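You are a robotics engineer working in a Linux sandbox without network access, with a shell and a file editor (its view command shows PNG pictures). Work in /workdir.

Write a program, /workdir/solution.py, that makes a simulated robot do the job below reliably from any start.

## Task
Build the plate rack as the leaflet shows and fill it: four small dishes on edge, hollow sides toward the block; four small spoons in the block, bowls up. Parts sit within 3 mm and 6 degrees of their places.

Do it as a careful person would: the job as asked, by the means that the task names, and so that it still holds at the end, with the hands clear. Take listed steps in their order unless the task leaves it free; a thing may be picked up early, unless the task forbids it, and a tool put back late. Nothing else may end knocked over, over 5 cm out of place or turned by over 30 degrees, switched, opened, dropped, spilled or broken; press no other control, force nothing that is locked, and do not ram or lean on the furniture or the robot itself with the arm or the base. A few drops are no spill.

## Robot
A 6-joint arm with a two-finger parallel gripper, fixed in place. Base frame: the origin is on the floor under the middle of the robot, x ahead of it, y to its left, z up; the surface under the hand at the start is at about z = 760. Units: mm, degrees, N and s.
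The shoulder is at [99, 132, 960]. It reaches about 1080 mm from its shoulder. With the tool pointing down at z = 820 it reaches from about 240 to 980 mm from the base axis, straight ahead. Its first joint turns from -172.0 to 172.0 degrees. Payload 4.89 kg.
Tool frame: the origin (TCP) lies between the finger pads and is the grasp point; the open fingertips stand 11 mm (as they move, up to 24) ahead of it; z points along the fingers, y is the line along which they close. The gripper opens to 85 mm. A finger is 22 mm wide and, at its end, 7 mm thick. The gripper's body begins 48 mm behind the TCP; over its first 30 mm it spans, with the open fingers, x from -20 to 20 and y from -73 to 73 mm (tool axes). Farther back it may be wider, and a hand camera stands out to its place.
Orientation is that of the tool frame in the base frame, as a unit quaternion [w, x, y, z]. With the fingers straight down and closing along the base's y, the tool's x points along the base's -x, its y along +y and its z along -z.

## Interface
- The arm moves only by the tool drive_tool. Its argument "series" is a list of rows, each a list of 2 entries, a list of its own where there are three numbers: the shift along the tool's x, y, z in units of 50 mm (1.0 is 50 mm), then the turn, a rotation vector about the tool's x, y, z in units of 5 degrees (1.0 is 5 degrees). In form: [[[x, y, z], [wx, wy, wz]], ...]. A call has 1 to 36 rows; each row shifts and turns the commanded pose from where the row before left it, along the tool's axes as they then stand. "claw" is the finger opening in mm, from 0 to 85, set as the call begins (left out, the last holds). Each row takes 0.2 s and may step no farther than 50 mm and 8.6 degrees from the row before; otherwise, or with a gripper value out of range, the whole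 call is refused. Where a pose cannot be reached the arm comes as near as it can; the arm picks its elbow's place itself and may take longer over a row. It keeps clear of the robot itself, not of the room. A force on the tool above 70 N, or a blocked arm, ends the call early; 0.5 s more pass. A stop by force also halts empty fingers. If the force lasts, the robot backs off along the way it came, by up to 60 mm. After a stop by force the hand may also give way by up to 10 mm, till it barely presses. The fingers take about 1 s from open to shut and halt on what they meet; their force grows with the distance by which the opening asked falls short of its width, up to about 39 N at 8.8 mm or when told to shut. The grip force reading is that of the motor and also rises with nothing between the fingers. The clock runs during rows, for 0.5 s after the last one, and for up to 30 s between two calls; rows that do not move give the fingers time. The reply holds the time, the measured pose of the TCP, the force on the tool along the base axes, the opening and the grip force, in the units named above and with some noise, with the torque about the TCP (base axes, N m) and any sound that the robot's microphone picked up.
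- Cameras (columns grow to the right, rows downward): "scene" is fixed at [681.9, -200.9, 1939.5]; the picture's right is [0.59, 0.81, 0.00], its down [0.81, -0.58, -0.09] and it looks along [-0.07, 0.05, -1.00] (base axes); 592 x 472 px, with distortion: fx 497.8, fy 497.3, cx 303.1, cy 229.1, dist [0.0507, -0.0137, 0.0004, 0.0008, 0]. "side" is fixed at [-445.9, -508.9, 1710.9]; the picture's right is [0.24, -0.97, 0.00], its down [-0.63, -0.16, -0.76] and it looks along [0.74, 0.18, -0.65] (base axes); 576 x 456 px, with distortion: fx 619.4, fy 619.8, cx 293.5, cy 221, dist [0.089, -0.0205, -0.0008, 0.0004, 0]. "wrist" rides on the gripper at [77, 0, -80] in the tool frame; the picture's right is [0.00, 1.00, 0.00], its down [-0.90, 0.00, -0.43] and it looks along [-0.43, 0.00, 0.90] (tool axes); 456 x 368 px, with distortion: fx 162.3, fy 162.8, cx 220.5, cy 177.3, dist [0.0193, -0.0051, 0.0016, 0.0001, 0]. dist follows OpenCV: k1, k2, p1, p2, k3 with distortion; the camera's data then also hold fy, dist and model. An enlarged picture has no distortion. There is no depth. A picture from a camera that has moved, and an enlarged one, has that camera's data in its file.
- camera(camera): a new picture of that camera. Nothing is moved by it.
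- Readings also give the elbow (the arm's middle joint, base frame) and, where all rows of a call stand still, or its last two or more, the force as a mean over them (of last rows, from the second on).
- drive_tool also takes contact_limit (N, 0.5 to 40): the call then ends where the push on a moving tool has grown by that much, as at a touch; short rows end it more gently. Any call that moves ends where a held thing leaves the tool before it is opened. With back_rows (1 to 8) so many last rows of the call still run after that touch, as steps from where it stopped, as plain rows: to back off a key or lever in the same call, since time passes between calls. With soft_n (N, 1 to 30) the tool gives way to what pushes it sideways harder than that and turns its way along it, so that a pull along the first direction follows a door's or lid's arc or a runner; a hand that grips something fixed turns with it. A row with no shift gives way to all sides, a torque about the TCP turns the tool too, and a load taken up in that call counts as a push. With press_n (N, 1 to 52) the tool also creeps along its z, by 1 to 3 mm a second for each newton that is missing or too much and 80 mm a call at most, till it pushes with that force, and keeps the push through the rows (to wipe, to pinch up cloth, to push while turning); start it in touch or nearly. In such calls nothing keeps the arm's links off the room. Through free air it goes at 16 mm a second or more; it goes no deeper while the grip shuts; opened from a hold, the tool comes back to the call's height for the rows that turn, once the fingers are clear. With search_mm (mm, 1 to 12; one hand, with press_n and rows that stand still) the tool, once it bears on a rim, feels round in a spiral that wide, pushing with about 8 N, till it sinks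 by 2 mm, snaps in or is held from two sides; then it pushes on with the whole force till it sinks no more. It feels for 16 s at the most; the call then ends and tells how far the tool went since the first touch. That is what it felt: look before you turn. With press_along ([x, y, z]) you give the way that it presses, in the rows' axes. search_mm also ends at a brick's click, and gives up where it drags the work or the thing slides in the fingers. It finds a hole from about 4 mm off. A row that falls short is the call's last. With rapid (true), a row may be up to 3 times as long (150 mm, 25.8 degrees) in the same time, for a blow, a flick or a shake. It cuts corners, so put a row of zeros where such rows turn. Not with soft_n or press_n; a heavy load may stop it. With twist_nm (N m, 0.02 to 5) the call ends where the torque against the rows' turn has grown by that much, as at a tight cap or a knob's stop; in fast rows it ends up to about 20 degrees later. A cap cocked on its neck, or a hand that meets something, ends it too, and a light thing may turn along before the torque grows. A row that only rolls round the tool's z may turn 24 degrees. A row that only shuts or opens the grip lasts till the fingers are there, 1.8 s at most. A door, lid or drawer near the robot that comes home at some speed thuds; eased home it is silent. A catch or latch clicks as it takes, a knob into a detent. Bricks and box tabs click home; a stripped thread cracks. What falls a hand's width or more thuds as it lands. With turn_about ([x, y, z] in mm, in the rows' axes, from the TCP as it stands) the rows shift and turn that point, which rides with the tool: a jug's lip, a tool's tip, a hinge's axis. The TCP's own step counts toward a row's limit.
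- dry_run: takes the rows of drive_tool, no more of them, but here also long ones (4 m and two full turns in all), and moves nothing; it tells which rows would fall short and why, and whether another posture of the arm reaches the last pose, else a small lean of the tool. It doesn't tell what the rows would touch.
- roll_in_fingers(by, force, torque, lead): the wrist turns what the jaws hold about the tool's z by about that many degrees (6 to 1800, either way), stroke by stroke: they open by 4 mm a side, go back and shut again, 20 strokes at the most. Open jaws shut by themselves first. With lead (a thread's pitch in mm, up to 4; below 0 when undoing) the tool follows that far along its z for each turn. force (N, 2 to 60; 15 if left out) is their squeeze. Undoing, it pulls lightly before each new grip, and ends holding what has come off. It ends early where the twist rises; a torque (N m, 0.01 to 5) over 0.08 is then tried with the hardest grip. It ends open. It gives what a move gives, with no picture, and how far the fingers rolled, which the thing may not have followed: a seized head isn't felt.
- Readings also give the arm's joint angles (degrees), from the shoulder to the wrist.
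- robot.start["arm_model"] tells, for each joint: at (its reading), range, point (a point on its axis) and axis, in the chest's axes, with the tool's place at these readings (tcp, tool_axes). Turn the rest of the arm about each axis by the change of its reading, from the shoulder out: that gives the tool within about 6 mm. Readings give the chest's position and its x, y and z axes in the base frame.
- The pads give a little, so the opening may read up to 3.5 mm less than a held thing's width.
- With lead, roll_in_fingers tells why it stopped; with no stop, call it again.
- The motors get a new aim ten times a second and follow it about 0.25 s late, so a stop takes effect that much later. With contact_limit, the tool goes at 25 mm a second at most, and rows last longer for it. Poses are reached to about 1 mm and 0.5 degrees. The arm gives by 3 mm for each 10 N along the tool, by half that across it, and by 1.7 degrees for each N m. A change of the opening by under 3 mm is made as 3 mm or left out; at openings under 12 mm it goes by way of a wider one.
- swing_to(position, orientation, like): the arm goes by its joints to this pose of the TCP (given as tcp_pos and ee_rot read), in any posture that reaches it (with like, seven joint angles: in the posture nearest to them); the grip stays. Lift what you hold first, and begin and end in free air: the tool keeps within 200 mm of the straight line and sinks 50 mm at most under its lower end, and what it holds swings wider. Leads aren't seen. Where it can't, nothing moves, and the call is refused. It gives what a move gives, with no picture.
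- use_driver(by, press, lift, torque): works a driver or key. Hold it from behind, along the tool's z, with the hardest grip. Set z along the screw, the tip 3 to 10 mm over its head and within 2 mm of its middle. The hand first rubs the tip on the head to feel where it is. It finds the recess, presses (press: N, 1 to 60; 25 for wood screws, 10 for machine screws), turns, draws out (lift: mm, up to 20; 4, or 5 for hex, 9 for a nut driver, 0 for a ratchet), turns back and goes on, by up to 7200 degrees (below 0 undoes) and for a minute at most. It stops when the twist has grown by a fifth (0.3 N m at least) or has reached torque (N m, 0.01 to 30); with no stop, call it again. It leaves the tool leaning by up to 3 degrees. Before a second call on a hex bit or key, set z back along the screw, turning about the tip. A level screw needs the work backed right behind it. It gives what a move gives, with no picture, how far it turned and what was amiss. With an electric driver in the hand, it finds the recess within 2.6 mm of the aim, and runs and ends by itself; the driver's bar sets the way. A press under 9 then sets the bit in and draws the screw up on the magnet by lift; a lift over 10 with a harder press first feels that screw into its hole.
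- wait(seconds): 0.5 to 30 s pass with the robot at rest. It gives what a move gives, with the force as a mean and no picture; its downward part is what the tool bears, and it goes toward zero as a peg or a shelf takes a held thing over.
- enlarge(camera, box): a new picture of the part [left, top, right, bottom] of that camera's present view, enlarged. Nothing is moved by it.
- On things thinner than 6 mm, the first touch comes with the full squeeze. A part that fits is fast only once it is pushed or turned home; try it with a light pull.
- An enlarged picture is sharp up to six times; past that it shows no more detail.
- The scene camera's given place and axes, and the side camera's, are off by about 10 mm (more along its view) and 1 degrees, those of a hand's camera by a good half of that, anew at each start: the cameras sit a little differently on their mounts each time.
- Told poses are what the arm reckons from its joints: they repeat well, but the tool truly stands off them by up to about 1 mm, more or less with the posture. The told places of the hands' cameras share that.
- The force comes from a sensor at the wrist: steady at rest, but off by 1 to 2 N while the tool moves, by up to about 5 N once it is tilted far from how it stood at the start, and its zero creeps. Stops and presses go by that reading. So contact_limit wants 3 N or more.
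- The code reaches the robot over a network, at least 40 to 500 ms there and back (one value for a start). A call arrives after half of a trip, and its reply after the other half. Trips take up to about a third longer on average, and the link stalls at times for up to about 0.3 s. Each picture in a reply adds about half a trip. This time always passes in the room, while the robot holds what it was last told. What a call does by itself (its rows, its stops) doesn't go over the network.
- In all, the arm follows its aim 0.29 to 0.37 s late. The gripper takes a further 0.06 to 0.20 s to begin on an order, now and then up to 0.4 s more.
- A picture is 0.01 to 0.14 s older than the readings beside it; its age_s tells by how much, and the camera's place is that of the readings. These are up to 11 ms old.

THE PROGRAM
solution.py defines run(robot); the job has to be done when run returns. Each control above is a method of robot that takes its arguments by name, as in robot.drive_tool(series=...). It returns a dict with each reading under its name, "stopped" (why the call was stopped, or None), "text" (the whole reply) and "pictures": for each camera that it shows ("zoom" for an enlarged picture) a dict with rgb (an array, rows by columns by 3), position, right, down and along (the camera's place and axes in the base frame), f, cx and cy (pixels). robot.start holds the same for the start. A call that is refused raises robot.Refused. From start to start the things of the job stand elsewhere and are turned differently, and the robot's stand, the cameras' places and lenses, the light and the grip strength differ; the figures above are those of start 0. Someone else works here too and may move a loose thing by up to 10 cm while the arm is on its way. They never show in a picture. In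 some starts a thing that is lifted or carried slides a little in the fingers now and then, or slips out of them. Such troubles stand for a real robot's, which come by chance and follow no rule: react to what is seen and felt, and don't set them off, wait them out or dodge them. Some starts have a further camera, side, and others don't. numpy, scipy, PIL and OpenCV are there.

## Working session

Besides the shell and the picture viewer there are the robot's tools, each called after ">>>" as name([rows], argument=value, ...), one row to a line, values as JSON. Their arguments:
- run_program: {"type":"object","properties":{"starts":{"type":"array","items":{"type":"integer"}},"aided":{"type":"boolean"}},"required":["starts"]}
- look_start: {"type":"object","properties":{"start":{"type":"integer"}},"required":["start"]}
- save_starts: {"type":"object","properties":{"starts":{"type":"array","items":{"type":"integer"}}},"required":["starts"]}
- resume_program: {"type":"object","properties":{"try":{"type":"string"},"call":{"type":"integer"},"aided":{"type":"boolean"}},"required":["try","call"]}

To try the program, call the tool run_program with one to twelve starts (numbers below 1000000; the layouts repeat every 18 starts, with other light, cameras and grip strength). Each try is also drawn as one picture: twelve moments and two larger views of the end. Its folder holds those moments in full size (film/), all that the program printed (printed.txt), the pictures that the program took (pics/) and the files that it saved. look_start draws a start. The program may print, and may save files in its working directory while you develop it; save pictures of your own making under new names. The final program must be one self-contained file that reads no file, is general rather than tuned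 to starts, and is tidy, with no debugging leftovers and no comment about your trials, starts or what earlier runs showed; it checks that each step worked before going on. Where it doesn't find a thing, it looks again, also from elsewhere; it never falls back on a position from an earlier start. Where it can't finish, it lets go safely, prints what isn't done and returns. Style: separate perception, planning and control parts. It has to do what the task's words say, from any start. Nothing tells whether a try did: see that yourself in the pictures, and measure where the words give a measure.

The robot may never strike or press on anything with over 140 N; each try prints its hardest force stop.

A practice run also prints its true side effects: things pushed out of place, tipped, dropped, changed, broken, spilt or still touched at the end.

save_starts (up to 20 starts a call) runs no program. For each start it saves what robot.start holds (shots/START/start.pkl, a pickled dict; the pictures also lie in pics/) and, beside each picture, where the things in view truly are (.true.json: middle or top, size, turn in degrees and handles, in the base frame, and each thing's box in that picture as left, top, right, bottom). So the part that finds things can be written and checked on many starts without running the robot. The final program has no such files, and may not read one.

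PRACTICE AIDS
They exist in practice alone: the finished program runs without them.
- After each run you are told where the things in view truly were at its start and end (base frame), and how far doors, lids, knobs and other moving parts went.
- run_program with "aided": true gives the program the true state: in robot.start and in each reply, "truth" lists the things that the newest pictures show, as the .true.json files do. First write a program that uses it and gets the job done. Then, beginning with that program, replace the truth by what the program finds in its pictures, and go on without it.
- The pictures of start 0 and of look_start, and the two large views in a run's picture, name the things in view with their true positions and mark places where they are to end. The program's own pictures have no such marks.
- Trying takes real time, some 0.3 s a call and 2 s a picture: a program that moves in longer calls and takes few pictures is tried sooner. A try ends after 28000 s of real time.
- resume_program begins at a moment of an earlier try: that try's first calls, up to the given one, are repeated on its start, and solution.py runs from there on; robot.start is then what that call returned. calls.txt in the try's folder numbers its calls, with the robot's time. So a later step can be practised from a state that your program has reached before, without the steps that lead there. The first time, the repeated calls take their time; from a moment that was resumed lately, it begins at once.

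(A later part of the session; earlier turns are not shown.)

```bash
cd /workdir; cat src/60_build.py; cat dev/hooks.py dev/mk.sh dev/x1.py dev/resume.py dev/tools.py
```

```text
# ----------------------------------------------------------------------------------------
# The job: building
# ----------------------------------------------------------------------------------------


class Builder:
    """Works through the leaflet's steps."""

    def __init__(self, robot):
        self.arm, self.bench = Arm(robot), Bench()
        self.pilot = Pilot(self.arm, self.bench)
        self.scout = Scout(self.pilot)
        self.plan = self.origin = None

    def build(self):
        self.scout.begin()
        for step in STEPS:
            for place in self.ordered(step):
                self.fill(place)
        self.pilot.rise()

    def ordered(self, step):
        """Spoons go in from the robot's side, so the farthest slot comes first."""
        if step[0].kind is not SPOON:
            return step
        return sorted(step, key=lambda place: -np.linalg.norm((self.bench.base @ place.pose)[:2, 3]))

    def fill(self, place):
        for attempt in range(10):
            try:
                if attempt:
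                    self.recover(place, give_back=attempt % 3 == 0)
                if place not in self.bench.built:
                    self.bring(place)
                self.check(place)
                return
            except Mishap as mishap:
                print(f'{place.kind.name.capitalize()}: {mishap}.')
        raise Mishap(f'a {place.kind.name} could not be set in')

    def bring(self, place):
        if not self.pilot.load:
            self.pick(place)
        if not self.plan.direct:
            self.lay_down()
            self.pick(place)
        if not self.plan.direct:
            raise Mishap('no grasp takes it to its place')
        self.deliver(place)
        self.release(place)

    def holds(self):
        load = self.pilot.load
        return load is not None and abs(self.arm.opening - HANDLING[load.kind].width) < 2

    def recover(self, place, give_back):
        """Gets clear, and looks anew at whatever may have changed."""
        arm, pilot = self.arm, self.pilot
        arm.rest()
        if arm.opening < 1:
            pilot.load = None
        if not pilot.load and arm.aim[2, 3] < self.bench.table + 300:
            self.let_go(arm.opening + 10)
        pilot.rise()
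        self.scout.find_base()
        if pilot.load and (give_back or not self.holds()):
            self.give_back()
        if not pilot.load:
            self.scout.survey(upset=place.kind)

    def let_go(self, opening):
        self.arm.grip(min(opening, 85))
        self.pilot.load = None
        self.pilot.withdraw(self.arm.aim @ shift(0, 0, -45))

    def give_back(self):
        """Sets the load down where it was taken."""
        handling = HANDLING[self.pilot.load.kind]
        if not self.pilot.go(shift(0, 0, handling.lift + 15) @ self.origin):
            raise Mishap('no way was found to put it back')
        self.arm.creep(self.origin)
        self.let_go(max(handling.release, self.arm.opening + 8))

    def plans(self, thing, place):
        return GraspPlanner(self.pilot.kinematics, self.bench, thing).plans(place)

    def pick(self, place):
        """Takes a fallen part if there is one, else the nearest that can be taken."""
        bench = self.bench
        for thing in sorted((thing for thing in bench.loose if thing.kind is place.kind), key=lambda thing: (
                bench.doubts(thing), thing.lie is LAID_OUT[thing.kind], apart(thing.pose, bench.base)[0])):
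            if self.scout.inspect(thing):
                for self.plan in self.plans(thing, place)[:8]:
                    if self.pilot.go(thing.pose @ self.plan.grasp.tool @ shift(0, 0, -40), self.plan.grasp.opening):
                        return self.take(thing, self.plan.grasp)
            elif bench.lacks(place.kind):
                raise Mishap('one is not where it was seen')
        raise Mishap('none can be taken')

    def take(self, thing, grasp):
        arm, bench, handling, tool = self.arm, self.bench, HANDLING[thing.kind], thing.pose @ grasp.tool
        self.scout.confirm(thing)
        near = tool @ shift(0, 0, -fingertip(grasp.opening) - 4)
        arm.move(near, 8)
        arm.settle(near, [[0, 0, fingertip(grasp.opening)]])
        bench.failed_grasps.append(tool)
        if not arm.creep(tool, grasp.slack):
            raise Mishap('the fingers met something beside it')
        arm.grip(handling.nip)
        held = shift((inverse(arm.tool) @ tool)[:3, 3] * [1, 0, 1]) @ grasp.held
        self.pilot.load, self.origin = Thing(thing.kind, held), arm.tool
        bench.loose.remove(thing)
        if thing.lie is LAID_OUT[DIVIDER]:
            bench.fixtures.append(SOCKETS._replace(pose=thing.pose @ SOCKETS.pose))
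        if not arm.move(shift(0, 0, 25) @ arm.aim, 5, contact_limit=12):
            self.pilot.load = None
            raise Mishap('it does not come up')
        if handling.nip:
            arm.grip(0)
        arm.move(shift(0, 0, handling.lift - 25) @ arm.aim, 15)
        if not self.holds():
            raise Mishap('it is not in the fingers as it should be')
        bench.failed_grasps.pop()
        self.scout.check_load()

    def lay_down(self):
        """Lays the load on its rest."""
        load, rest = self.pilot.load, self.bench.base @ self.plan.goal
        for _ in range(2):
            if not self.pilot.go(shift(0, 0, 28) @ rest @ inverse(load.pose)):
                raise Mishap('no way was found to lay it down')
            self.scout.check_load()
        self.arm.creep(shift(0, 0, -1) @ rest @ inverse(load.pose), push=4)
        self.let_go(self.plan.grasp.opening)
        self.bench.loose.append(Thing(load.kind, rest, FALLEN[load.kind]))

    def deliver(self, place):
        arm, load, handling, base = self.arm, self.pilot.load, HANDLING[place.kind], self.bench.base

        def carrying(along, up, across=0.0):
            return base @ shift(along, across, up) @ self.plan.goal @ inverse(load.pose)

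        along, up = handling.way_in[0]
        if not self.pilot.go(carrying(along, handling.hover)):
            raise Mishap('no way was found to carry it')
        if place.kind is SPOON:
            base = self.scout.sight_slots()
        else:
            self.scout.follow_base(3 if place.kind is DISH else 0)
            base = self.bench.base
        self.scout.check_load()
        for along, up in handling.way_in:
            if not arm.creep(carrying(along, up), 4):
                raise Mishap('it met something on its way in')
        foot = load.kind.hull(load.pose)
        foot = foot[np.argsort(apply(arm.tool, foot)[:, 2])[:4]]
        for across in (0, 1.5, -1.5, 3, -3) if place.kind is SPOON else (0, 0, 0):
            arm.move(carrying(0, up, across), 6)
            arm.settle(carrying(0, up, across), foot)
            goal = carrying(0, handling.short, across)
            if not arm.creep(goal, handling.slack, handling.push) and handling.search:
                arm.search(handling.search, handling.push)
            if not self.holds():
                raise Mishap('it has left the fingers')
            if apart(arm.tool, goal)[0] < handling.slack and (place.kind is DISH or self.scout.load_stays(place)):
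                return
            arm.move(shift(0, 0, carrying(0, up)[2, 3] - arm.aim[2, 3]) @ arm.aim, 6)
            if handling.search:
                self.scout.follow_base()
                base = self.bench.base
            self.scout.check_load()
        raise Mishap('it does not go in')

    def release(self, place):
        self.let_go(HANDLING[place.kind].release)
        self.bench.built[place] = self.plan.goal
        if not self.bench.free_places(place.kind):
            self.bench.loose = [thing for thing in self.bench.loose if thing.kind is not place.kind]
        if HANDLING[place.kind].search:
            self.scout.follow_base()

    def check(self, place):
        if not self.scout.sees(place):
            del self.bench.built[place]
            raise Mishap('it is not in its place')

    def give_up(self):
        """Sets down what is held and takes the hand clear."""
        try:
            self.arm.rest()
            if self.holds():
                self.pilot.rise()
                self.give_back()
            self.pilot.rise()
        except Mishap as mishap:
            print(f'While clearing up: {mishap}.')


def run(robot):
    builder = Builder(robot)
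    try:
        builder.build()
    except Mishap as mishap:
        builder.give_up()
        left = [f'{len(places)} x {places[0].kind.name}' for places in map(builder.bench.free_places, HANDLING) if places]
        print(f'Not done, since {mishap}. Not on the rack: {", ".join(left) or "nothing"}.')


import pickle,sys,time,random,base64,zlib
np.set_printoptions(precision=2,suppress=True,linewidth=170)
U=unit([-1,-1,0]); V=unit([1,-1,0])
STUCK=[]; LOG=[]; DBG=[]; ARM=[None]; CALLS=[0]; CHECKPOINTS=[]; RESUME=None
DROPS={}; DROP=[None]; RNG=random.Random(); ONLY=None; EXTRA=None
KINDS={k.name:k for k in (BASE,LEAFLET,DIVIDER,BLOCK,DISH,SPOON)}; PLACES=[p for s in STEPS for p in s]
def dbg(*a): DBG.append('t%.0f '%(ARM[0].reading['clock'] if ARM[0] else 0)+' '.join(str(x) for x in a))
class Counting:
    def __init__(s,r): s.r=r
    def __getattr__(s,n):
        x=getattr(s.r,n)
        if n in('start','Refused'): return x
        def f(*a,**k): CALLS[0]+=1; return x(*a,**k)
        return f
_look=Camera.look
def look(self,points=None):
    v=_look(self,points); v.clock=self.arm.reading['clock']; v.fits=[]; v.index=len(LOG); v.caller=sys._getframe(1).f_code.co_name; v.caller=sys._getframe(2).f_code.co_name if v.caller=='view_load' else v.caller; LOG.append(v); return v
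Camera.look=look
_init=Arm.__init__
def init(self,robot): _init(self,robot); ARM[0]=self
Arm.__init__=init
NAMES={id(k.outline):k.name for k in KINDS.values()}
_fit=fit
def fit(views,outline,guess,*a,**k):
    r=_fit(views,outline,guess,*a,**k); who=sys._getframe(1).f_code.co_name
    if who not in('find','attempt'):
        for v in views:
            if hasattr(v,'fits') and len(v.fits)<40: v.fits.append((outline,r.pose,r.quality))
        E=inverse(guess)@r.pose
        dbg('  fit',who,NAMES.get(id(outline),len(outline)),[getattr(v,'index','') for v in views],'q%.2f n%d'%(r.quality,r.shown),E[:3,3],rotation_vector(E),*((r.pose[:3,3].round(),'tilt %.0f'%angle_between(r.pose[:3,2],UP)) if who=='inspect' else ()))
    return r
_stock=Scout.take_stock
def take_stock(self,*a):
    t=time.process_time(); _stock(self,*a)
    dbg('  stock %.0fs'%(time.process_time()-t),' '.join('%s%s %.2f(%d,%d,%d)'%(x.kind.name[:3],'' if x.lie is LAID_OUT.get(x.kind) else '*',x.quality,*x.pose[:3,3]) for x in self.bench.loose))
Scout.take_stock=take_stock
_cal=calibrate
def calibrate(s,b):
    r=_cal(s,b); E=inverse(HAND_CAMERA)@r[0]; dbg('calibrated',[len(x[2]) for x in s],E[:3,3],rotation_vector(E),'base',r[1][:3,3],'%.2f'%bearing(r[1][:3,0]),'err %.2f'%r[2]); return r
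def say(a,t=''):
    r=a.reading; dbg(t,np.array(r['tcp_pos']),'F',r.get('mean force',r['wrist_force']),'w',r['width'],('force' if 'as much as was asked' in (r['stopped'] or '') else (r['stopped'] or '')[:50]),r.get('sound',''))
_follow=Arm.follow
def follow(self,poses,**k):
    if DROP[0] is not None and len(poses)>1 and 'search_mm' not in k and 'claw' not in k:
        lengths=np.cumsum([sum(apart(a,b)) for a,b in zip([self.aim]+poses,poses)]); n=int(np.searchsorted(lengths,DROP[0])); DROP[0]-=lengths[-1]
        if DROP[0]<0:
            DROP[0]=None; _follow(self,poses[:n],**k); p=self.aim[:3,3].round()
            _follow(self,poses[n:n+4],claw=min(self.opening+9,85)); _follow(self,[self.aim],claw=0); _follow(self,[self.aim])
            self.reading['stopped']='the held thing left the tool (made)'; self.aim=self.tool; print('DROP made at',p); return False
    r=_follow(self,poses,**k)
    if (not r and ('contact_limit' not in k or 'left' in self.reading['stopped']) and 'search_mm' not in k) or self.reading.get('sound'): say(self,'  stop '+str(k))
    return r
Arm.follow=follow
_cf=Arm.can_follow
def can_follow(self,poses):
    r=_cf(self,poses)
    if not r: dbg('dry run refused',poses[-1][:3,3])
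    return r
Arm.can_follow=can_follow
_go=Pilot.go
def go(self,goal,*a,**k):
    r=_go(self,goal,*a,**k)
    if not r: dbg('no route',sys._getframe(1).f_code.co_name,goal[:3,3],'%.0f %.0f'%(self.planner.clearance(self.arm.aim,self.extras()),self.planner.clearance(goal,self.extras()))); STUCK.append(([tuple(x) for x in self.bench.solids()],self.arm.aim,goal,self.extras(*a),self.load and (self.load.kind.name,self.load.pose)))
    return r
Pilot.go=go
def save_log():
    pickle.dump(STUCK,open('stuck.pkl','wb')); pickle.dump(CHECKPOINTS,open('checkpoints.pkl','wb'))
    pickle.dump([{k:x for k,x in v.__dict__.items() if k!='slopes'} for v in LOG],open('log.pkl','wb'))
    open('debug.txt','w').write('\n'.join(DBG)+'\n')
_creep=Arm.creep
def creep(self,goal,*a,**k):
    r=_creep(self,goal,*a,**k); dbg('  creep',r,self.tool[:3,3]-goal[:3,3],'F',self.reading['wrist_force']); return r
Arm.creep=creep
_grip=Arm.grip
def grip(self,o):
    if o>9: DROP[0]=None
    _grip(self,o); say(self,'grip %g'%o)
    if sys._getframe(1).f_code.co_name=='take' and DROP[0] is None and o==HANDLING[TAKEN[0]].nip:
        n,p,lo,hi=DROPS.get(TAKEN[0].name,(0,0,0,0))
        if n and RNG.random()<p: DROPS[TAKEN[0].name]=(n-1,p,lo,hi); DROP[0]=RNG.uniform(lo,hi)
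Arm.grip=grip
TAKEN=[None]
def pack(t): return (t.kind.name,t.pose,None if t.lie is None else t.lie is LAID_OUT.get(t.kind),t.quality)
def unpack(x): k=KINDS[x[0]]; return Thing(k,x[1],None if x[2] is None else (LAID_OUT if x[2] else FALLEN)[k],x[3])
def checkpoint(b,what):
    e=b.bench
    CHECKPOINTS.append(dict(call=CALLS[0],what=what,clock=b.arm.reading['clock'],kin={k:([tuple(s) for s in x] if k=='stand' else x) for k,x in b.pilot.kinematics.__dict__.items()},mount=b.scout.camera.mount,
        table=e.table,base=e.base,leaflet=e.leaflet,built={PLACES.index(p):w for p,w in e.built.items()},loose=[pack(t) for t in e.loose],fixtures=[tuple(s) for s in e.fixtures],row=list(e.row),
        phantoms=[pack(t) for t in e.phantoms],failed=list(e.failed_grasps),load=b.pilot.load and pack(b.pilot.load),origin=b.origin,plan=b.plan and (b.plan.merit,tuple(b.plan.grasp),*b.plan[2:])))
    return '#%d'%(len(CHECKPOINTS)-1)
for _n in ('pick','take','lay_down','deliver','release','recover'):
    def _wrap(f,n):
        def g(self,*a,**k):
            if n=='take': TAKEN[0]=a[0].kind
            dbg('==',n,a[0].kind.name if a else '','w',self.arm.opening,checkpoint(self,n) if n in('pick','recover') else '',
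                *(('merit %.0f'%self.plan.merit,'direct' if self.plan.direct else 'rest %s'%self.plan.goal[:2,3],'z',self.plan.grasp.tool[:3,2],'at',self.plan.grasp.tool[:3,3].round()) if n=='take' else ()))
            r=f(self,*a,**k)
            if n=='release' and EXTRA: EXTRA(self,*a)
            return r
        return g
    setattr(Builder,_n,_wrap(getattr(Builder,_n),_n))
def restore(b,c):
    e=b.bench; e.table,e.base,e.leaflet,e.row,e.failed_grasps=c['table'],c['base'],c['leaflet'],c['row'],c['failed']
    e.built={PLACES[i]:w for i,w in c['built'].items()}; e.loose=[unpack(x) for x in c['loose']]; e.phantoms=[unpack(x) for x in c['phantoms']]; e.fixtures=[Solid(*s) for s in c['fixtures']]
    b.scout.camera.mount=c['mount']; b.pilot.load=c['load'] and unpack(c['load']); b.origin=c['origin']; b.plan=c['plan'] and Plan(c['plan'][0],Grasp(*c['plan'][1]),*c['plan'][2:])
_run=run
def run(robot):
    RNG.seed(str(robot.start['tcp_pos'])+str(DROPS))
    if RESUME:
        c=pickle.loads(zlib.decompress(base64.b64decode(RESUME))); CALLS[0]=c['call']
        def kin(self,start): self.__dict__.update(c['kin']); self.stand=[Solid(*s) for s in self.stand]
        Kinematics.__init__=kin; Scout.begin=lambda self:None
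        _b=Builder.build; _f=Builder.fill; todo=[c['what']=='recover']
        def build(self): restore(self,c); _b(self)
        def fill(self,place):
            if PLACES.index(place) in c['built'] and c['built'].pop(PLACES.index(place)) is not None and place in self.bench.built: return
            if todo[0]:
                todo[0]=False
                try: self.recover(place,False)
                except Mishap as m: print(m)
            _f(self,place)
        Builder.build=build; Builder.fill=fill
    if ONLY:
        _o=Builder.ordered; Builder.ordered=lambda self,step:_o(self,step) if step[0].kind.name in ONLY else []
    try: _run(Counting(robot))
    finally: save_log()
_fl=fit_held
def fit_held(view,kind,where,play):
    r=_fl(view,kind,where,play); E=inverse(where)@r.pose; p=apply(inverse(where)@view.tool,[0,0,18]); dbg('  load [%d] q%.2f'%(view.index,r.quality),apply(E,p)-p,rotation_vector(E))
    view.fits[:]=[(held_outline(kind,apply(inverse(r.pose),view.eye[:3,3])),r.pose,r.quality)]; return r
_search=Arm.search
def search(self,*a): p=self.tool[:3,3]; _search(self,*a); dbg('  search',self.tool[:3,3]-p)
Arm.search=search
_print=print
def print(*a): dbg('!!',*a); _print('t%.0f'%ARM[0].reading['clock'],*a)
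#!/bin/bash
# dev/mk.sh experiment.py : all of src, hooks, then the experiment's run()
cd /workdir
(cat src/[0-9]*.py dev/hooks.py; cat $1) > solution.py && python3 -c "import solution"

DROPS={'divider':(3,0.7,15,380)}; ONLY=['divider']
"""dev/resume.py RUN checkpoint [experiment.py]: builds solution.py for resume_program"""
import pickle,sys,base64,zlib,os
c=pickle.load(open(f'/workdir/runs/{sys.argv[1]}/checkpoints.pkl','rb'))[int(sys.argv[2])]
open('/tmp/resume.py','w').write((open(sys.argv[3]).read() if len(sys.argv)>3 else '')+'\nRESUME=%r\n'%base64.b64encode(zlib.compress(pickle.dumps(c))))
os.system('/workdir/dev/mk.sh /tmp/resume.py'); print('call',c['call'],c['what'],'clock',c['clock'])
os.system(f"grep -E '^ *({c['call']-1}|{c['call']}|{c['call']+1})\\b' /workdir/runs/{sys.argv[1]}/calls.txt | cut -c1-90")
import pickle,glob,json,sys,os,time
for f in sorted(glob.glob('/workdir/src/[0-9]*.py')): exec(compile(open(f).read(),f,'exec'))
np.set_printoptions(precision=2,suppress=True,linewidth=200)
U=unit([-1,-1,0]); V=unit([1,-1,0])
def load(path):
    if not path.endswith('.pkl'): path=f'/workdir/runs/{path}/log.pkl'
    out=[]
    for d in pickle.load(open(path,'rb')):
        v=View.__new__(View); v.__dict__.update(d); out.append(v)
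    return out
def draw(v,items=None,scale=1,text=''):
    im=cv2.resize(v.rgb,None,fx=scale,fy=scale,interpolation=cv2.INTER_CUBIC)
    if items is None: items=[f[:2] for f in v.fits[-6:]]; text+=' '+' '.join('%.2f'%f[2] for f in v.fits[-6:])
    for rows,T in items:
        P=apply(T,rows[:,:3]); side=unit(np.cross(rows[:,3:6]@T[:3,:3].T,P-v.eye[:3,3]))
        for sg in (1,-1):
            Q=P+sg*side*rows[:,6:7]
            for q,h in zip(v.project(Q),v.shows(Q)):
                if np.abs(q).max()<5000: cv2.circle(im,tuple(np.int32(np.round(((q+.5)*scale-.5)*16))),14,(0,255,0) if h else (255,0,0),-1,cv2.LINE_AA,4)
    cv2.putText(im,text,(3,14),0,.45,(255,255,0),1,cv2.LINE_AA)
    return im
def show(ims,path='/workdir/pics/a.png',cols=3):
    h=max(i.shape[0] for i in ims); w=max(i.shape[1] for i in ims); rows=-(-len(ims)//cols); W=np.zeros((rows*h,min(cols,len(ims))*w,3),np.uint8)
    for k,i in enumerate(ims): W[k//cols*h:k//cols*h+i.shape[0],k%cols*w:k%cols*w+i.shape[1]]=i
    cv2.imwrite(path,W[...,::-1])
if __name__=='__main__':
    L=load(sys.argv[1]); sc=float(sys.argv[2]); idx=[int(i) for i in sys.argv[3:]] or range(len(L))
    show([draw(L[i],None,sc,'%d t%.0f'%(i,L[i].clock)) for i in idx],cols=max(1,int(4.2/sc)))
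```

```bash
cd /workdir; for s in 19 21 23 24; do echo "=== $s"; cat runs/029_start$s/printed.txt | tail -30; ls runs/029_start$s; done
```

```text
=== 19
t155 DROP made at [ 407. -370.  949.]
t155 Divider: the arm was stopped: the held thing left the tool (made).
t273 DROP made at [ 556. -218.  972.]
t273 Divider: the arm was stopped: the held thing left the tool (made).
t398 DROP made at [ 622. -100.  945.]
t398 Divider: the arm was stopped: the held thing left the tool (made).
t614 Divider: it does not go in.
calls.txt
checkpoints.pkl
debug.txt
film
film.png
log.pkl
pics
printed.txt
solution.py
stuck.pkl
=== 21
t196 DROP made at [ 482. -299.  957.]
t196 Divider: the arm was stopped: the held thing left the tool (made).
t313 DROP made at [ 511. -248.  860.]
t313 Divider: the arm was stopped: the held thing left the tool (made).
t428 Divider: it is not in the fingers as it should be.
t548 Divider: it is not in the fingers as it should be.
t659 Divider: it is not in the fingers as it should be.
t833 Divider: one is not where it was seen.
t1002 Divider: the arm was stopped: stopped in row 23: the held thing left the tool; the commanded pose is now the measured one.
t1150 Divider: no grasp takes it to its place.
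t1212 Divider: no grasp takes it to its place.
calls.txt
checkpoints.pkl
debug.txt
film
film.png
log.pkl
pics
printed.txt
solution.py
stuck.pkl
=== 23
t249 DROP made at [ 524. -464.  955.]
t249 Divider: the arm was stopped: the held thing left the tool (made).
t361 Divider: no way was found to lay it down.
t369 DROP made at [ 527. -489.  885.]
t390 Divider: no way was found to put it back.
t524 DROP made at [ 613. -334.  806.]
t596 Divider: the base has moved.
t695 Divider: one is not where it was seen.
t794 Divider: a divider has moved.
t893 Divider: a divider has moved.
t993 Divider: a divider has moved.
t1093 Divider: a divider has moved.
t1189 Divider: a divider has moved.
t1283 Divider: a divider has moved.
t1381 Divider: a divider has moved.
calls.txt
film
film.png
pics
printed.txt
solution.py
=== 24
t194 DROP made at [ 503. -276.  931.]
t194 Divider: the arm was stopped: the held thing left the tool (made).
t344 DROP made at [ 403. -319.  949.]
t344 Divider: the arm was stopped: the held thing left the tool (made).
t491 DROP made at [ 417. -342.  869.]
t491 Divider: the arm was stopped: the held thing left the tool (made).
t696 Divider: the arm was stopped: stopped in row 25: the held thing left the tool; the commanded pose is now the measured one.
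t869 Divider: it has left the fingers.
t1011 Divider: it does not come up.
t1220 Divider: the base has moved.
t1462 Divider: the arm was stopped: stopped in row 6: the held thing left the tool; the commanded pose is now the measured one.
t1591 Divider: the fingers met something beside it.
t1981 Divider: it does not go in.
calls.txt
checkpoints.pkl
debug.txt
film
film.png
log.pkl
pics
printed.txt
solution.py
stuck.pkl
```

```bash
cd /workdir; cut -c1-200 runs/029_start21/debug.txt | grep -v 'fit follow_base\|fit fit_rack' | head -220
```

```text
t38 calibrated [10, 10, 10, 10, 10] [-2.09  8.65 -0.07] [0.44 0.35 0.26] base [ 545.5  -233.81  781.49] -135.28 err 0.18
t79   stock 7s blo 0.78(344,-250,825) dis 0.77(838,-146,785) dis 0.75(696,-2,786) dis 0.72(812,116,786) dis 0.68(987,-36,784) spo 0.73(248,-463,780) spo 0.73(180,-531,781) spo 0.73(203,-508,779) spo 0
t121 calibrated [10, 9, 10, 9, 9] [-0.54  9.5  -0.07] [0.49 0.15 0.3 ] base [ 545.77 -234.27  781.42] -135.38 err 0.25
t121 == pick divider w 85.2 #0
t132   fit inspect divider [25, 26] q0.36 n155 [-8.5  -0.34  0.71] [ 0.77 -0.57 -0.32] [ 393. -387.  896.] tilt 3
t136 == take divider w 20.4  merit 22 direct z [ 0.    0.34 -0.94] at [ 0. -2.  6.]
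t136   fit confirm divider [27] q0.63 n52 [0.34 0.12 0.01] [ 0.04 -0.02 -0.17]
t141   creep True [-0.01 -0.38  0.82] F [0.0, -0.2, 0.6]
t143 grip 0 [ 394.1 -386.5  902.5] F [0.14, 0.21, 0.65] w 5.6  
t146   load [28] q0.60 [-0.67  0.    0.31] [-0.72 -0.28  0.  ]
t146 == deliver divider w 5.6 
t152   load [30] q0.61 [ 0.46 -0.18 -0.48] [ 0.18  0.28 -0.09]
t154   creep True [-0.47  0.21 -0.33] F [0.3, 0.2, -1.1]
t163   creep True [0.13 0.21 2.67] F [0.1, -0.9, 1.0]
t163   fit load_stays 75 [31] q0.57 n39 [-0.14 -0.19 -0.04] [-0.05 -0.86 -0.27]
t163 == release divider w 5.6 
t166 grip 14 [ 635.8 -144.7  900.8] F [0.31, -0.59, 0.78] w 14.0  
t168   fit stands 77 [33] q0.64 n52 [ 0.67  3.07 -0.13] [-2.   -0.02 -0.09]
t168 == pick divider w 14.0 #1
t175   fit inspect divider [34, 35] q0.41 n158 [-1.33  0.47  1.89] [ 0.09  0.37 -0.01] [ 370. -411.  896.] tilt 3
t179 == take divider w 20.0  merit 17 direct z [ 0.    0.34 -0.94] at [ 0. -2.  6.]
t179   fit confirm divider [36] q0.57 n52 [ 0.35 -0.06 -0.05] [ 0.06 -0.12 -0.14]
t184   creep True [0.18 0.15 0.82] F [-0.2, -0.1, 0.8]
t186 grip 0 [ 371.9 -409.5  902.4] F [-0.37, -0.12, 0.57] w 5.6  
t189   load [37] q0.58 [ 0.16 -0.1  -0.2 ] [ 0.06 -0.32 -0.06]
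t189 == deliver divider w 5.6 
t196 !! DROP made at [ 482. -299.  957.]
t196 !! Divider: the arm was stopped: the held thing left the tool (made).
t196 == recover divider w 0.0 #2
t199 grip 10 [ 532.5 -248.1  957.1] F [-0.25, 0.04, -0.24] w 10.0  
t255   stock 23s blo 0.73(345,-251,826) dis 0.67(697,-2,786) dis 0.67(839,-146,785) dis 0.64(812,116,787) dis 0.62(987,-36,785) spo 0.70(249,-464,780) spo 0.70(203,-509,779) spo 0.68(181,-532,779) spo
t255 == pick divider w 84.8 #3
t285   fit inspect divider [57, 58] q0.66 n158 [-0.73  0.15  1.16] [-0.07 -0.17  0.41] [ 382. -392.  788.] tilt 88
t291 == take divider w 15.6  merit -4 rest [  0. -97.] z [ 0. -1. -0.] at [  0.  16. -78.]
t291   fit confirm divider [59] q0.80 n54 [-0.71  1.55 -0.69] [-0.03  0.05  0.15]
t300   creep True [0.11 0.44 2.01] F [-0.5, 0.1, 0.9]
t303 grip 0 [ 438.5 -336.6  804.6] F [-0.37, 0.29, 0.32] w 6.0  
t305   load [60] q0.77 [-0.06  0.02  0.11] [-0.89 -0.39  0.01]
t305 == lay_down  w 6.0 
t313 !! DROP made at [ 511. -248.  860.]
t313 !! Divider: the arm was stopped: the held thing left the tool (made).
t313 == recover divider w 0.0 #4
t316 grip 10 [ 529.3 -224.6  851.9] F [-0.62, -0.28, -0.23] w 10.0  
t376   stock 23s blo 0.70(345,-250,825) dis 0.69(696,-2,787) dis 0.69(839,-146,786) dis 0.67(812,115,787) dis 0.64(987,-37,785) spo 0.69(249,-464,780) spo 0.68(181,-532,779) spo 0.68(203,-509,779) spo
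t376 == pick divider w 84.8 #5
t406   fit inspect divider [80, 81] q0.65 n158 [-0.21  5.15 -0.4 ] [-3.26 -0.33  1.04] [ 446. -218.  795.] tilt 87
t413 == take divider w 15.6  merit -4 direct z [ 0.   -0.94 -0.34] at [-28.  15.   6.]
t413   fit confirm divider [82] q0.61 n72 [ 0.08 -0.65  1.22] [-0.14 -0.35 -0.23]
t423   creep True [ 0.44 -0.43 -0.17] F [-0.9, 0.2, -0.3]
t425 grip 0 [ 452.  -191.5  812.1] F [-0.61, -0.07, -0.15] w 0.0  
t428 !! Divider: it is not in the fingers as it should be.
t428 == recover divider w 0.0 #6
t431 grip 10 [ 451.6 -190.8  846.8] F [-1.14, 0.31, -0.38] w 10.0  
t492   stock 24s blo 0.70(345,-250,825) dis 0.72(697,-2,787) dis 0.71(839,-146,785) dis 0.69(812,116,786) dis 0.63(987,-36,785) spo 0.73(203,-509,779) spo 0.71(249,-464,779) spo 0.69(181,-531,779) spo
t492 == pick divider w 85.2 #7
t525   fit inspect divider [102, 103] q0.65 n158 [ 0.59  5.4  -0.47] [-3.12 -0.3   0.55] [ 452. -221.  795.] tilt 87
t532 == take divider w 16.0  merit -3 direct z [ 0.   -0.87 -0.5 ] at [ 0. 12.  7.]
t532   fit confirm divider [104] q0.61 n63 [ 0.27 -0.7   0.59] [-0.27 -0.28  0.01]
t542   creep True [-0.05  0.2   0.25] F [-1.2, 0.6, -0.5]
t545 grip 0 [ 446.1 -218.5  807.9] F [-0.95, 0.3, 0.34] w 0.0  
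t548 !! Divider: it is not in the fingers as it should be.
t548 == recover divider w 0.0 #8
t551 grip 10 [ 445.7 -218.5  843.1] F [-0.53, 0.31, -1.03] w 10.0  
t611   stock 25s blo 0.71(345,-251,826) dis 0.67(696,-2,786) dis 0.65(839,-146,785) dis 0.65(812,116,786) dis 0.64(987,-36,784) spo 0.73(249,-464,780) spo 0.72(203,-509,780) spo 0.71(181,-532,779) spo
t611 == pick divider w 85.2 #9
t643   fit inspect divider [124, 125] q0.65 n158 [-1.17  2.48 -0.5 ] [-0.14 -0.22  2.75] [ 461. -224.  792.] tilt 90
t649 == take divider w 16.0  merit -30 rest [183.   0.] z [ 0.   -0.94  0.34] at [ 28.  15. -84.]
t649   fit confirm divider [126] q0.65 n67 [ 0.76 -0.57 -1.11] [-0.14  0.25 -0.37]
t654   creep True [ 1.03 -0.48  0.67] F [0.2, -0.4, 0.3]
t656   stop {'claw': 0} [ 527.7 -284.   810.1] F [0.15, -0.74, 3.26] w 0.0 stopped in row 1: the held thing left the tool; th 
t656 grip 0 [ 527.7 -284.   810.2] F [-0.27, -0.72, 0.8] w 0.0  
t659 !! Divider: it is not in the fingers as it should be.
t659 == recover divider w 0.0 #10
t662 grip 10 [ 527.8 -284.3  845.2] F [-0.32, -0.35, -0.33] w 10.0  
t722   stock 24s blo 0.70(345,-251,826) dis 0.67(697,-2,786) dis 0.65(812,116,787) dis 0.65(839,-146,785) dis 0.62(987,-36,785) spo 0.69(181,-532,780) spo 0.68(203,-509,780) spo 0.68(249,-464,780) spo
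t722 == pick divider w 85.2 #11
t754   fit inspect divider [146, 147] q0.61 n158 [-0.37 -1.   -0.9 ] [ 0.37 -0.05  0.1 ] [ 461. -222.  789.] tilt 90
t760 == take divider w 15.6  merit -6 direct z [ 0.   -0.94 -0.34] at [-28.  15.   6.]
t760   fit confirm divider [148] q0.60 n46 [0.32 0.11 0.28] [ 0.11 -0.12 -0.05]
t767   creep True [-0.5  -0.3  -0.43] F [-1.1, -0.2, 0.0]
t770 grip 0 [ 467.7 -195.8  805.4] F [-0.74, -0.84, 0.2] w 6.0  
t772   load [149] q0.74 [ 2.2   0.08 -0.3 ] [ 0.48 -0.1  -0.02]
t772 == deliver divider w 6.0 
t783   load [151] q0.59 [-0.01 -0.03  0.01] [-1.1   0.18  0.01]
t786   creep True [ 0.69 -0.7  -0.38] F [-1.1, 1.5, -2.6]
t795   creep False [-0.01 -0.2  15.32] F [-1.0, 2.1, -1.7]
t804   search [ -2.   -1.  -14.3]
t804   fit load_stays 75 [152] q0.61 n30 [0.25 0.02 0.01] [-0.31 -0.03 -0.15]
t804 == release divider w 6.0 
t806 grip 14 [ 620.2 -199.9  898.3] F [-0.66, 1.86, -2.18] w 14.0  
t808   fit stands 77 [154] q0.64 n46 [-1.16  5.26 -1.54] [-1.67 -0.15  0.03]
t808 == pick divider w 14.0 #12
t824   fit inspect divider [155, 156] q0.28 n158 [ 1.82 -8.51  2.58] [4.72 0.16 2.38] [ 333. -464.  792.] tilt 89
t833   fit inspect divider [157, 158] q0.27 n158 [-1.69 -2.45  0.71] [-0.2   0.24  0.59] [ 294. -466.  816.] tilt 66
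t833 !! Divider: one is not where it was seen.
t833 == recover divider w 20.0 #13
t836 grip 30 [ 310.5 -365.6  919.1] F [-0.05, 0.78, -0.89] w 30.0  
t898   stock 24s blo 0.72(345,-250,825) dis 0.69(697,-2,786) dis 0.68(839,-146,785) dis 0.65(812,116,786) dis 0.64(987,-36,784) spo 0.75(248,-463,779) spo 0.74(203,-508,779) spo 0.72(180,-531,779) spo
t898 == pick divider w 85.2 #14
t932   fit inspect divider [178, 179] q0.25 n158 [-0.43 -0.48  1.98] [-2.47  0.18 -2.4 ] [ 317. -445.  799.] tilt 78
t944   fit inspect divider [180, 181] q0.37 n156 [-5.1  -0.55 -1.09] [ 1.08  0.64 -0.53] [ 346. -432.  894.] tilt 4
t948 == take divider w 20.0  merit 16 direct z [ 0.    0.34 -0.94] at [ 0. -2.  6.]
t948   fit confirm divider [182] q0.56 n50 [-0.44  0.42  0.16] [ 0.08  0.09 -0.08]
t953   creep True [-0.07 -0.17  0.76] F [-0.3, -0.4, -0.4]
t956 grip 0 [ 347.4 -431.3  901. ] F [-0.04, -0.51, 0.09] w 5.6  
t958   load [183] q0.61 [-1.74  0.03  0.03] [ 0.31  0.18 -0.03]
t958 == deliver divider w 5.6 
t964   load [185] q0.53 [ 0.04 -0.11 -0.12] [-0.08 -0.46 -0.06]
t967   creep True [-0.15 -0.03  0.17] F [0.3, 0.0, -0.8]
t972   creep True [0.15 0.37 1.17] F [0.5, -0.7, 0.9]
t972   fit load_stays 75 [186] q0.49 n38 [-0.36  0.02  0.04] [ 0.21 -0.82 -0.31]
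t972 == release divider w 5.6 
t974 grip 14 [ 592.6 -185.7  898.3] F [-0.21, -0.28, 0.52] w 14.0  
t976   fit stands 77 [188] q0.56 n51 [ 0.25 -1.   -0.19] [-0.02 -0.33 -0.35]
t976 == pick divider w 14.0 #15
t983   fit inspect divider [189, 190] q0.43 n155 [-6.41  4.09 -1.78] [-2.47  0.47  0.08] [ 324. -457.  894.] tilt 4
t987 == take divider w 20.0  merit 16 direct z [ 0.    0.34 -0.94] at [ 0. -2.  6.]
t987   fit confirm divider [191] q0.62 n52 [-0.22  0.66  0.29] [-0.05 -0.1  -0.05]
t992   creep True [ 0.63 -0.15  0.15] F [-0.6, -0.5, 0.4]
t994 grip 0 [ 325.5 -455.8  899.7] F [-0.93, -0.52, 0.26] w 5.6  
t997   load [192] q0.56 [-0.58 -0.    0.01] [ 0.12 -0.31 -0.06]
t997 == deliver divider w 5.6 
t1002   stop {} [ 571.6 -208.4  930.5] F [-1.0, -0.4, -0.2] w 0.0 stopped in row 23: the held thing left the tool; t 
t1002 !! Divider: the arm was stopped: stopped in row 23: the held thing left the tool; the commanded pose is now the measured one.
t1002 == recover divider w 0.0 #16
t1005 grip 10 [ 571.6 -208.3  930.4] F [-1.08, -0.45, 0.02] w 10.0  
t1062   stock 26s blo 0.70(345,-251,826) dis 0.70(697,-2,787) dis 0.69(838,-146,786) dis 0.66(812,115,786) dis 0.63(987,-37,785) spo 0.72(249,-464,780) spo 0.71(203,-509,780) spo 0.69(181,-532,780) sp
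t1062 == pick divider w 84.8 #17
t1097   fit inspect divider [212, 213] q0.68 n158 [-0.58  1.62 -0.43] [ 1.25 -0.17  0.03] [ 457. -306.  788.] tilt 88
t1101 == take divider w 16.4  merit -0 rest [183.   0.] z [ 0. -1. -0.] at [  0.  16. -78.]
t1101   fit confirm divider [214] q0.87 n55 [-0.44  0.05  0.47] [-0.   -0.05  0.09]
t1111   creep True [ 0.18 -0.    2.64] F [-0.3, 0.4, 0.2]
t1113 grip 0 [ 515.5 -253.3  804.6] F [-0.4, 0.08, 0.42] w 6.0  
t1116   load [215] q0.76 [-0.16 -0.03 -0.05] [ 0.57 -0.26  0.02]
t1116 == lay_down  w 6.0 
t1119   load [216] q0.73 [ 0.35 -0.01  0.07] [0.07 0.15 0.  ]
t1120   load [217] q0.75 [-0.03 -0.01 -0.1 ] [-0.03  0.16  0.  ]
t1126   creep False [-0.27 -0.1   2.37] F [-0.2, 0.1, -0.2]
t1128 grip 16 [ 471.1 -308.6  804.6] F [-0.14, 0.1, -0.21] w 16.0  
t1130 == pick divider w 16.0 #18
t1135   fit inspect divider [218, 219] q0.71 n158 [0.04 0.74 2.16] [-0.11 -0.24  0.2 ] [ 414. -365.  785.] tilt 90
t1139 == take divider w 16.0  merit -0 rest [183.   0.] z [ 0. -1. -0.] at [  0.  16. -78.]
t1139   fit confirm divider [220] q0.80 n54 [-0.85  1.57 -1.5 ] [ 0.01 -0.11  0.06]
t1144   creep True [ 0.04 -0.24  3.17] F [-0.3, -0.6, -0.3]
t1147 grip 0 [ 470.1 -310.5  804.4] F [0.04, 0.21, -0.38] w 6.0  
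t1150   load [221] q0.77 [-0.43  0.03  0.24] [-1.12 -0.28  0.02]
t1150 !! Divider: no grasp takes it to its place.
t1150 == recover divider w 6.0 #19
t1173 == lay_down  w 6.0 
t1177   load [227] q0.80 [ 0.03 -0.02 -0.2 ] [ 0.48 -0.08  0.02]
t1179   load [228] q0.77 [ 0.09 -0.01 -0.07] [-0.02  0.12  0.02]
t1183   creep True [-0.09 -0.35  1.27] F [-0.6, -0.5, -0.2]
t1186 grip 16 [ 471.5 -309.3  804.2] F [-0.32, 0.2, 0.19] w 16.0  
t1187 == pick divider w 16.0 #20
t1193   fit inspect divider [229, 230] q0.73 n158 [ 0.39 -0.16  1.76] [ 0.23 -0.15  0.05] [ 415. -365.  784.] tilt 90
t1197 == take divider w 16.0  merit -1 rest [183.   0.] z [ 0. -1. -0.] at [  0.  16. -78.]
t1197   fit confirm divider [231] q0.70 n55 [-0.59 -0.13 -0.02] [-0.02 -0.03  0.13]
t1207   creep True [-0.25 -0.05  3.61] F [-0.3, -0.1, -0.5]
t1209 grip 0 [ 470.3 -310.2  804.5] F [-0.21, -0.11, 0.14] w 6.0  
t1212   load [232] q0.76 [-0.34  0.06  0.06] [-2.09 -0.19  0.01]
t1212 !! Divider: no grasp takes it to its place.
t1212 == recover divider w 6.0 #21
t1245   creep True [ 0.5 -0.2  0. ] F [-0.1, 0.0, 0.7]
t1247 grip 14 [ 470.9 -310.4  804.3] F [0.55, 0.44, 1.84] w 14.0  
t1287   stock 23s blo 0.68(345,-251,826) dis 0.67(697,-2,786) dis 0.65(839,-146,785) dis 0.65(812,116,786) dis 0.63(987,-36,785) spo 0.70(249,-464,779) spo 0.69(181,-532,779) spo 0.69(203,-509,779) sp
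t1287 == pick divider w 85.2 #22
t1317   fit inspect divider [252, 253] q0.55 n158 [ 0.5  -7.27 -0.69] [15.72  0.57  2.99] [ 470. -311.  785.] tilt 90
t1320 == take divider w 16.0  merit -13 direct z [ 0. -1. -0.] at [ 0. 16.  0.]
t1320   fit confirm divider [254] q0.55 n54 [1.17 1.2  1.23] [ 0.42 -0.36 -0.05]
t1325   creep True [-0.23  0.23  3.5 ] F [-0.1, -0.1, -0.2]
t1327 grip 0 [ 470.  -310.8  804.5] F [-0.14, 0.05, 0.37] w 6.0  
t1330   load [255] q0.53 [ 0.54  0.02 -0.18] [ 0.96 -0.4  -0.  ]
t1330 == deliver divider w 6.0 
t1342   load [257] q0.43 [-0.15 -0.11  0.43] [-4.73 -0.27  0.01]
t1346   creep True [ 0.16 -0.4   0.82] F [-0.9, 2.3, -3.5]
t1350   creep True [ 0.06 -0.    0.02] F [-1.2, 2.3, -4.4]
t1350   fit load_stays 75 [258] q0.53 n39 [ 0.28 -0.05 -0.09] [-0.36  0.1   0.06]
t1350 == release divider w 6.0 
t1353 grip 14 [ 556.7 -222.8  892.2] F [-1.09, 2.29, -4.19] w 14.0  
t1355   fit stands 77 [260] q0.49 n54 [-3.21  2.37 -1.65] [-1.09 -0.9   0.47]
t1355 == pick divider w 14.0 #23
t1369   fit inspect divider [261, 262] q0.04 n158 [-1.73 -4.77 -7.17] [ 0.74  0.06 -0.72] [ 418. -359.  780.] tilt 87
t1376   fit inspect divider [263, 264] q0.48 n158 [-0.2   0.61  0.67] [ 0.58 -0.26  0.44] [ 300. -481.  894.] tilt 4
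t1380 == take divider w 16.0  merit 19 direct z [ 0.   -0.57 -0.82] at [ 0.  8. 12.]
t1380   fit confirm divider [265] q0.66 n58 [0.19 0.27 0.14] [ 0.4  -0.29 -0.02]
t1384   creep True [ 0.19  0.17 -0.18] F [-0.9, 0.4, -1.9]
t1387 grip 0 [ 294.2 -486.8  905. ] F [-0.62, 0.59, -1.78] w 5.6  
t1389   load [266] q0.72 [ 0.1   0.04 -0.21] [ 0.52 -0.66  0.07]
t1389 == deliver divider w 5.6 
t1396   load [268] q0.58 [-0.12 -0.05  0.29] [ 0.09 -0.34 -0.01]
t1399   creep True [0.2  0.56 0.09] F [-0.6, 1.1, -2.6]
t1405   creep False [ 0.4   0.26 14.69] F [-0.4, 0.6, -2.3]
t1425   search [ -0.3   0.4 -15.6]
t1425   fit load_stays 75 [269] q0.48 n48 [-0.53 -0.25  0.27] [-0.57 -0.65 -0.7 ]
t1425 == release divider w 6.0 
t1429 grip 14 [ 540.7 -238.2  901.8] F [-0.03, 0.13, -1.68] w 14.0  
t1432   fit stands 77 [271] q0.56 n56 [ 0.07  4.13 -0.69] [-1.7  -0.23  0.11]
```

View /workdir/runs/029_start21/film.png

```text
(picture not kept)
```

```bash
cd /workdir; tail -5 runs/029_start23/calls.txt | cut -c1-300; ls runs/029_start23/pics | wc -l; ls runs/029_start23/film; du -sh runs; df -h . | tail -1; free -m
```

```text
1026 1442.0 s drive_tool
1027 1442.2 s enlarge
1028 1442.5 s dry_run
1029 1444.6 s drive_tool
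1030 1444.8 s enlarge
604
00_0s.png
01_47s.png
02_80s.png
03_142s.png
04_213s.png
05_337s.png
06_478s.png
07_695s.png
08_825s.png
09_1035s.png
10_1209s.png
11_1445s.png
4.4G	runs
/dev/vda        252G  5.9G   76G   8% /
               total        used        free      shared  buff/cache   available
Mem:            3984         380        3586          13         247        3604
Swap:              0           0           0
```

```bash
cd /workdir; python3 dev/tools.py 029_start21 1 252 254 255 256 257 258 259 260 261 262 267 271
```

```text
(no output)
```

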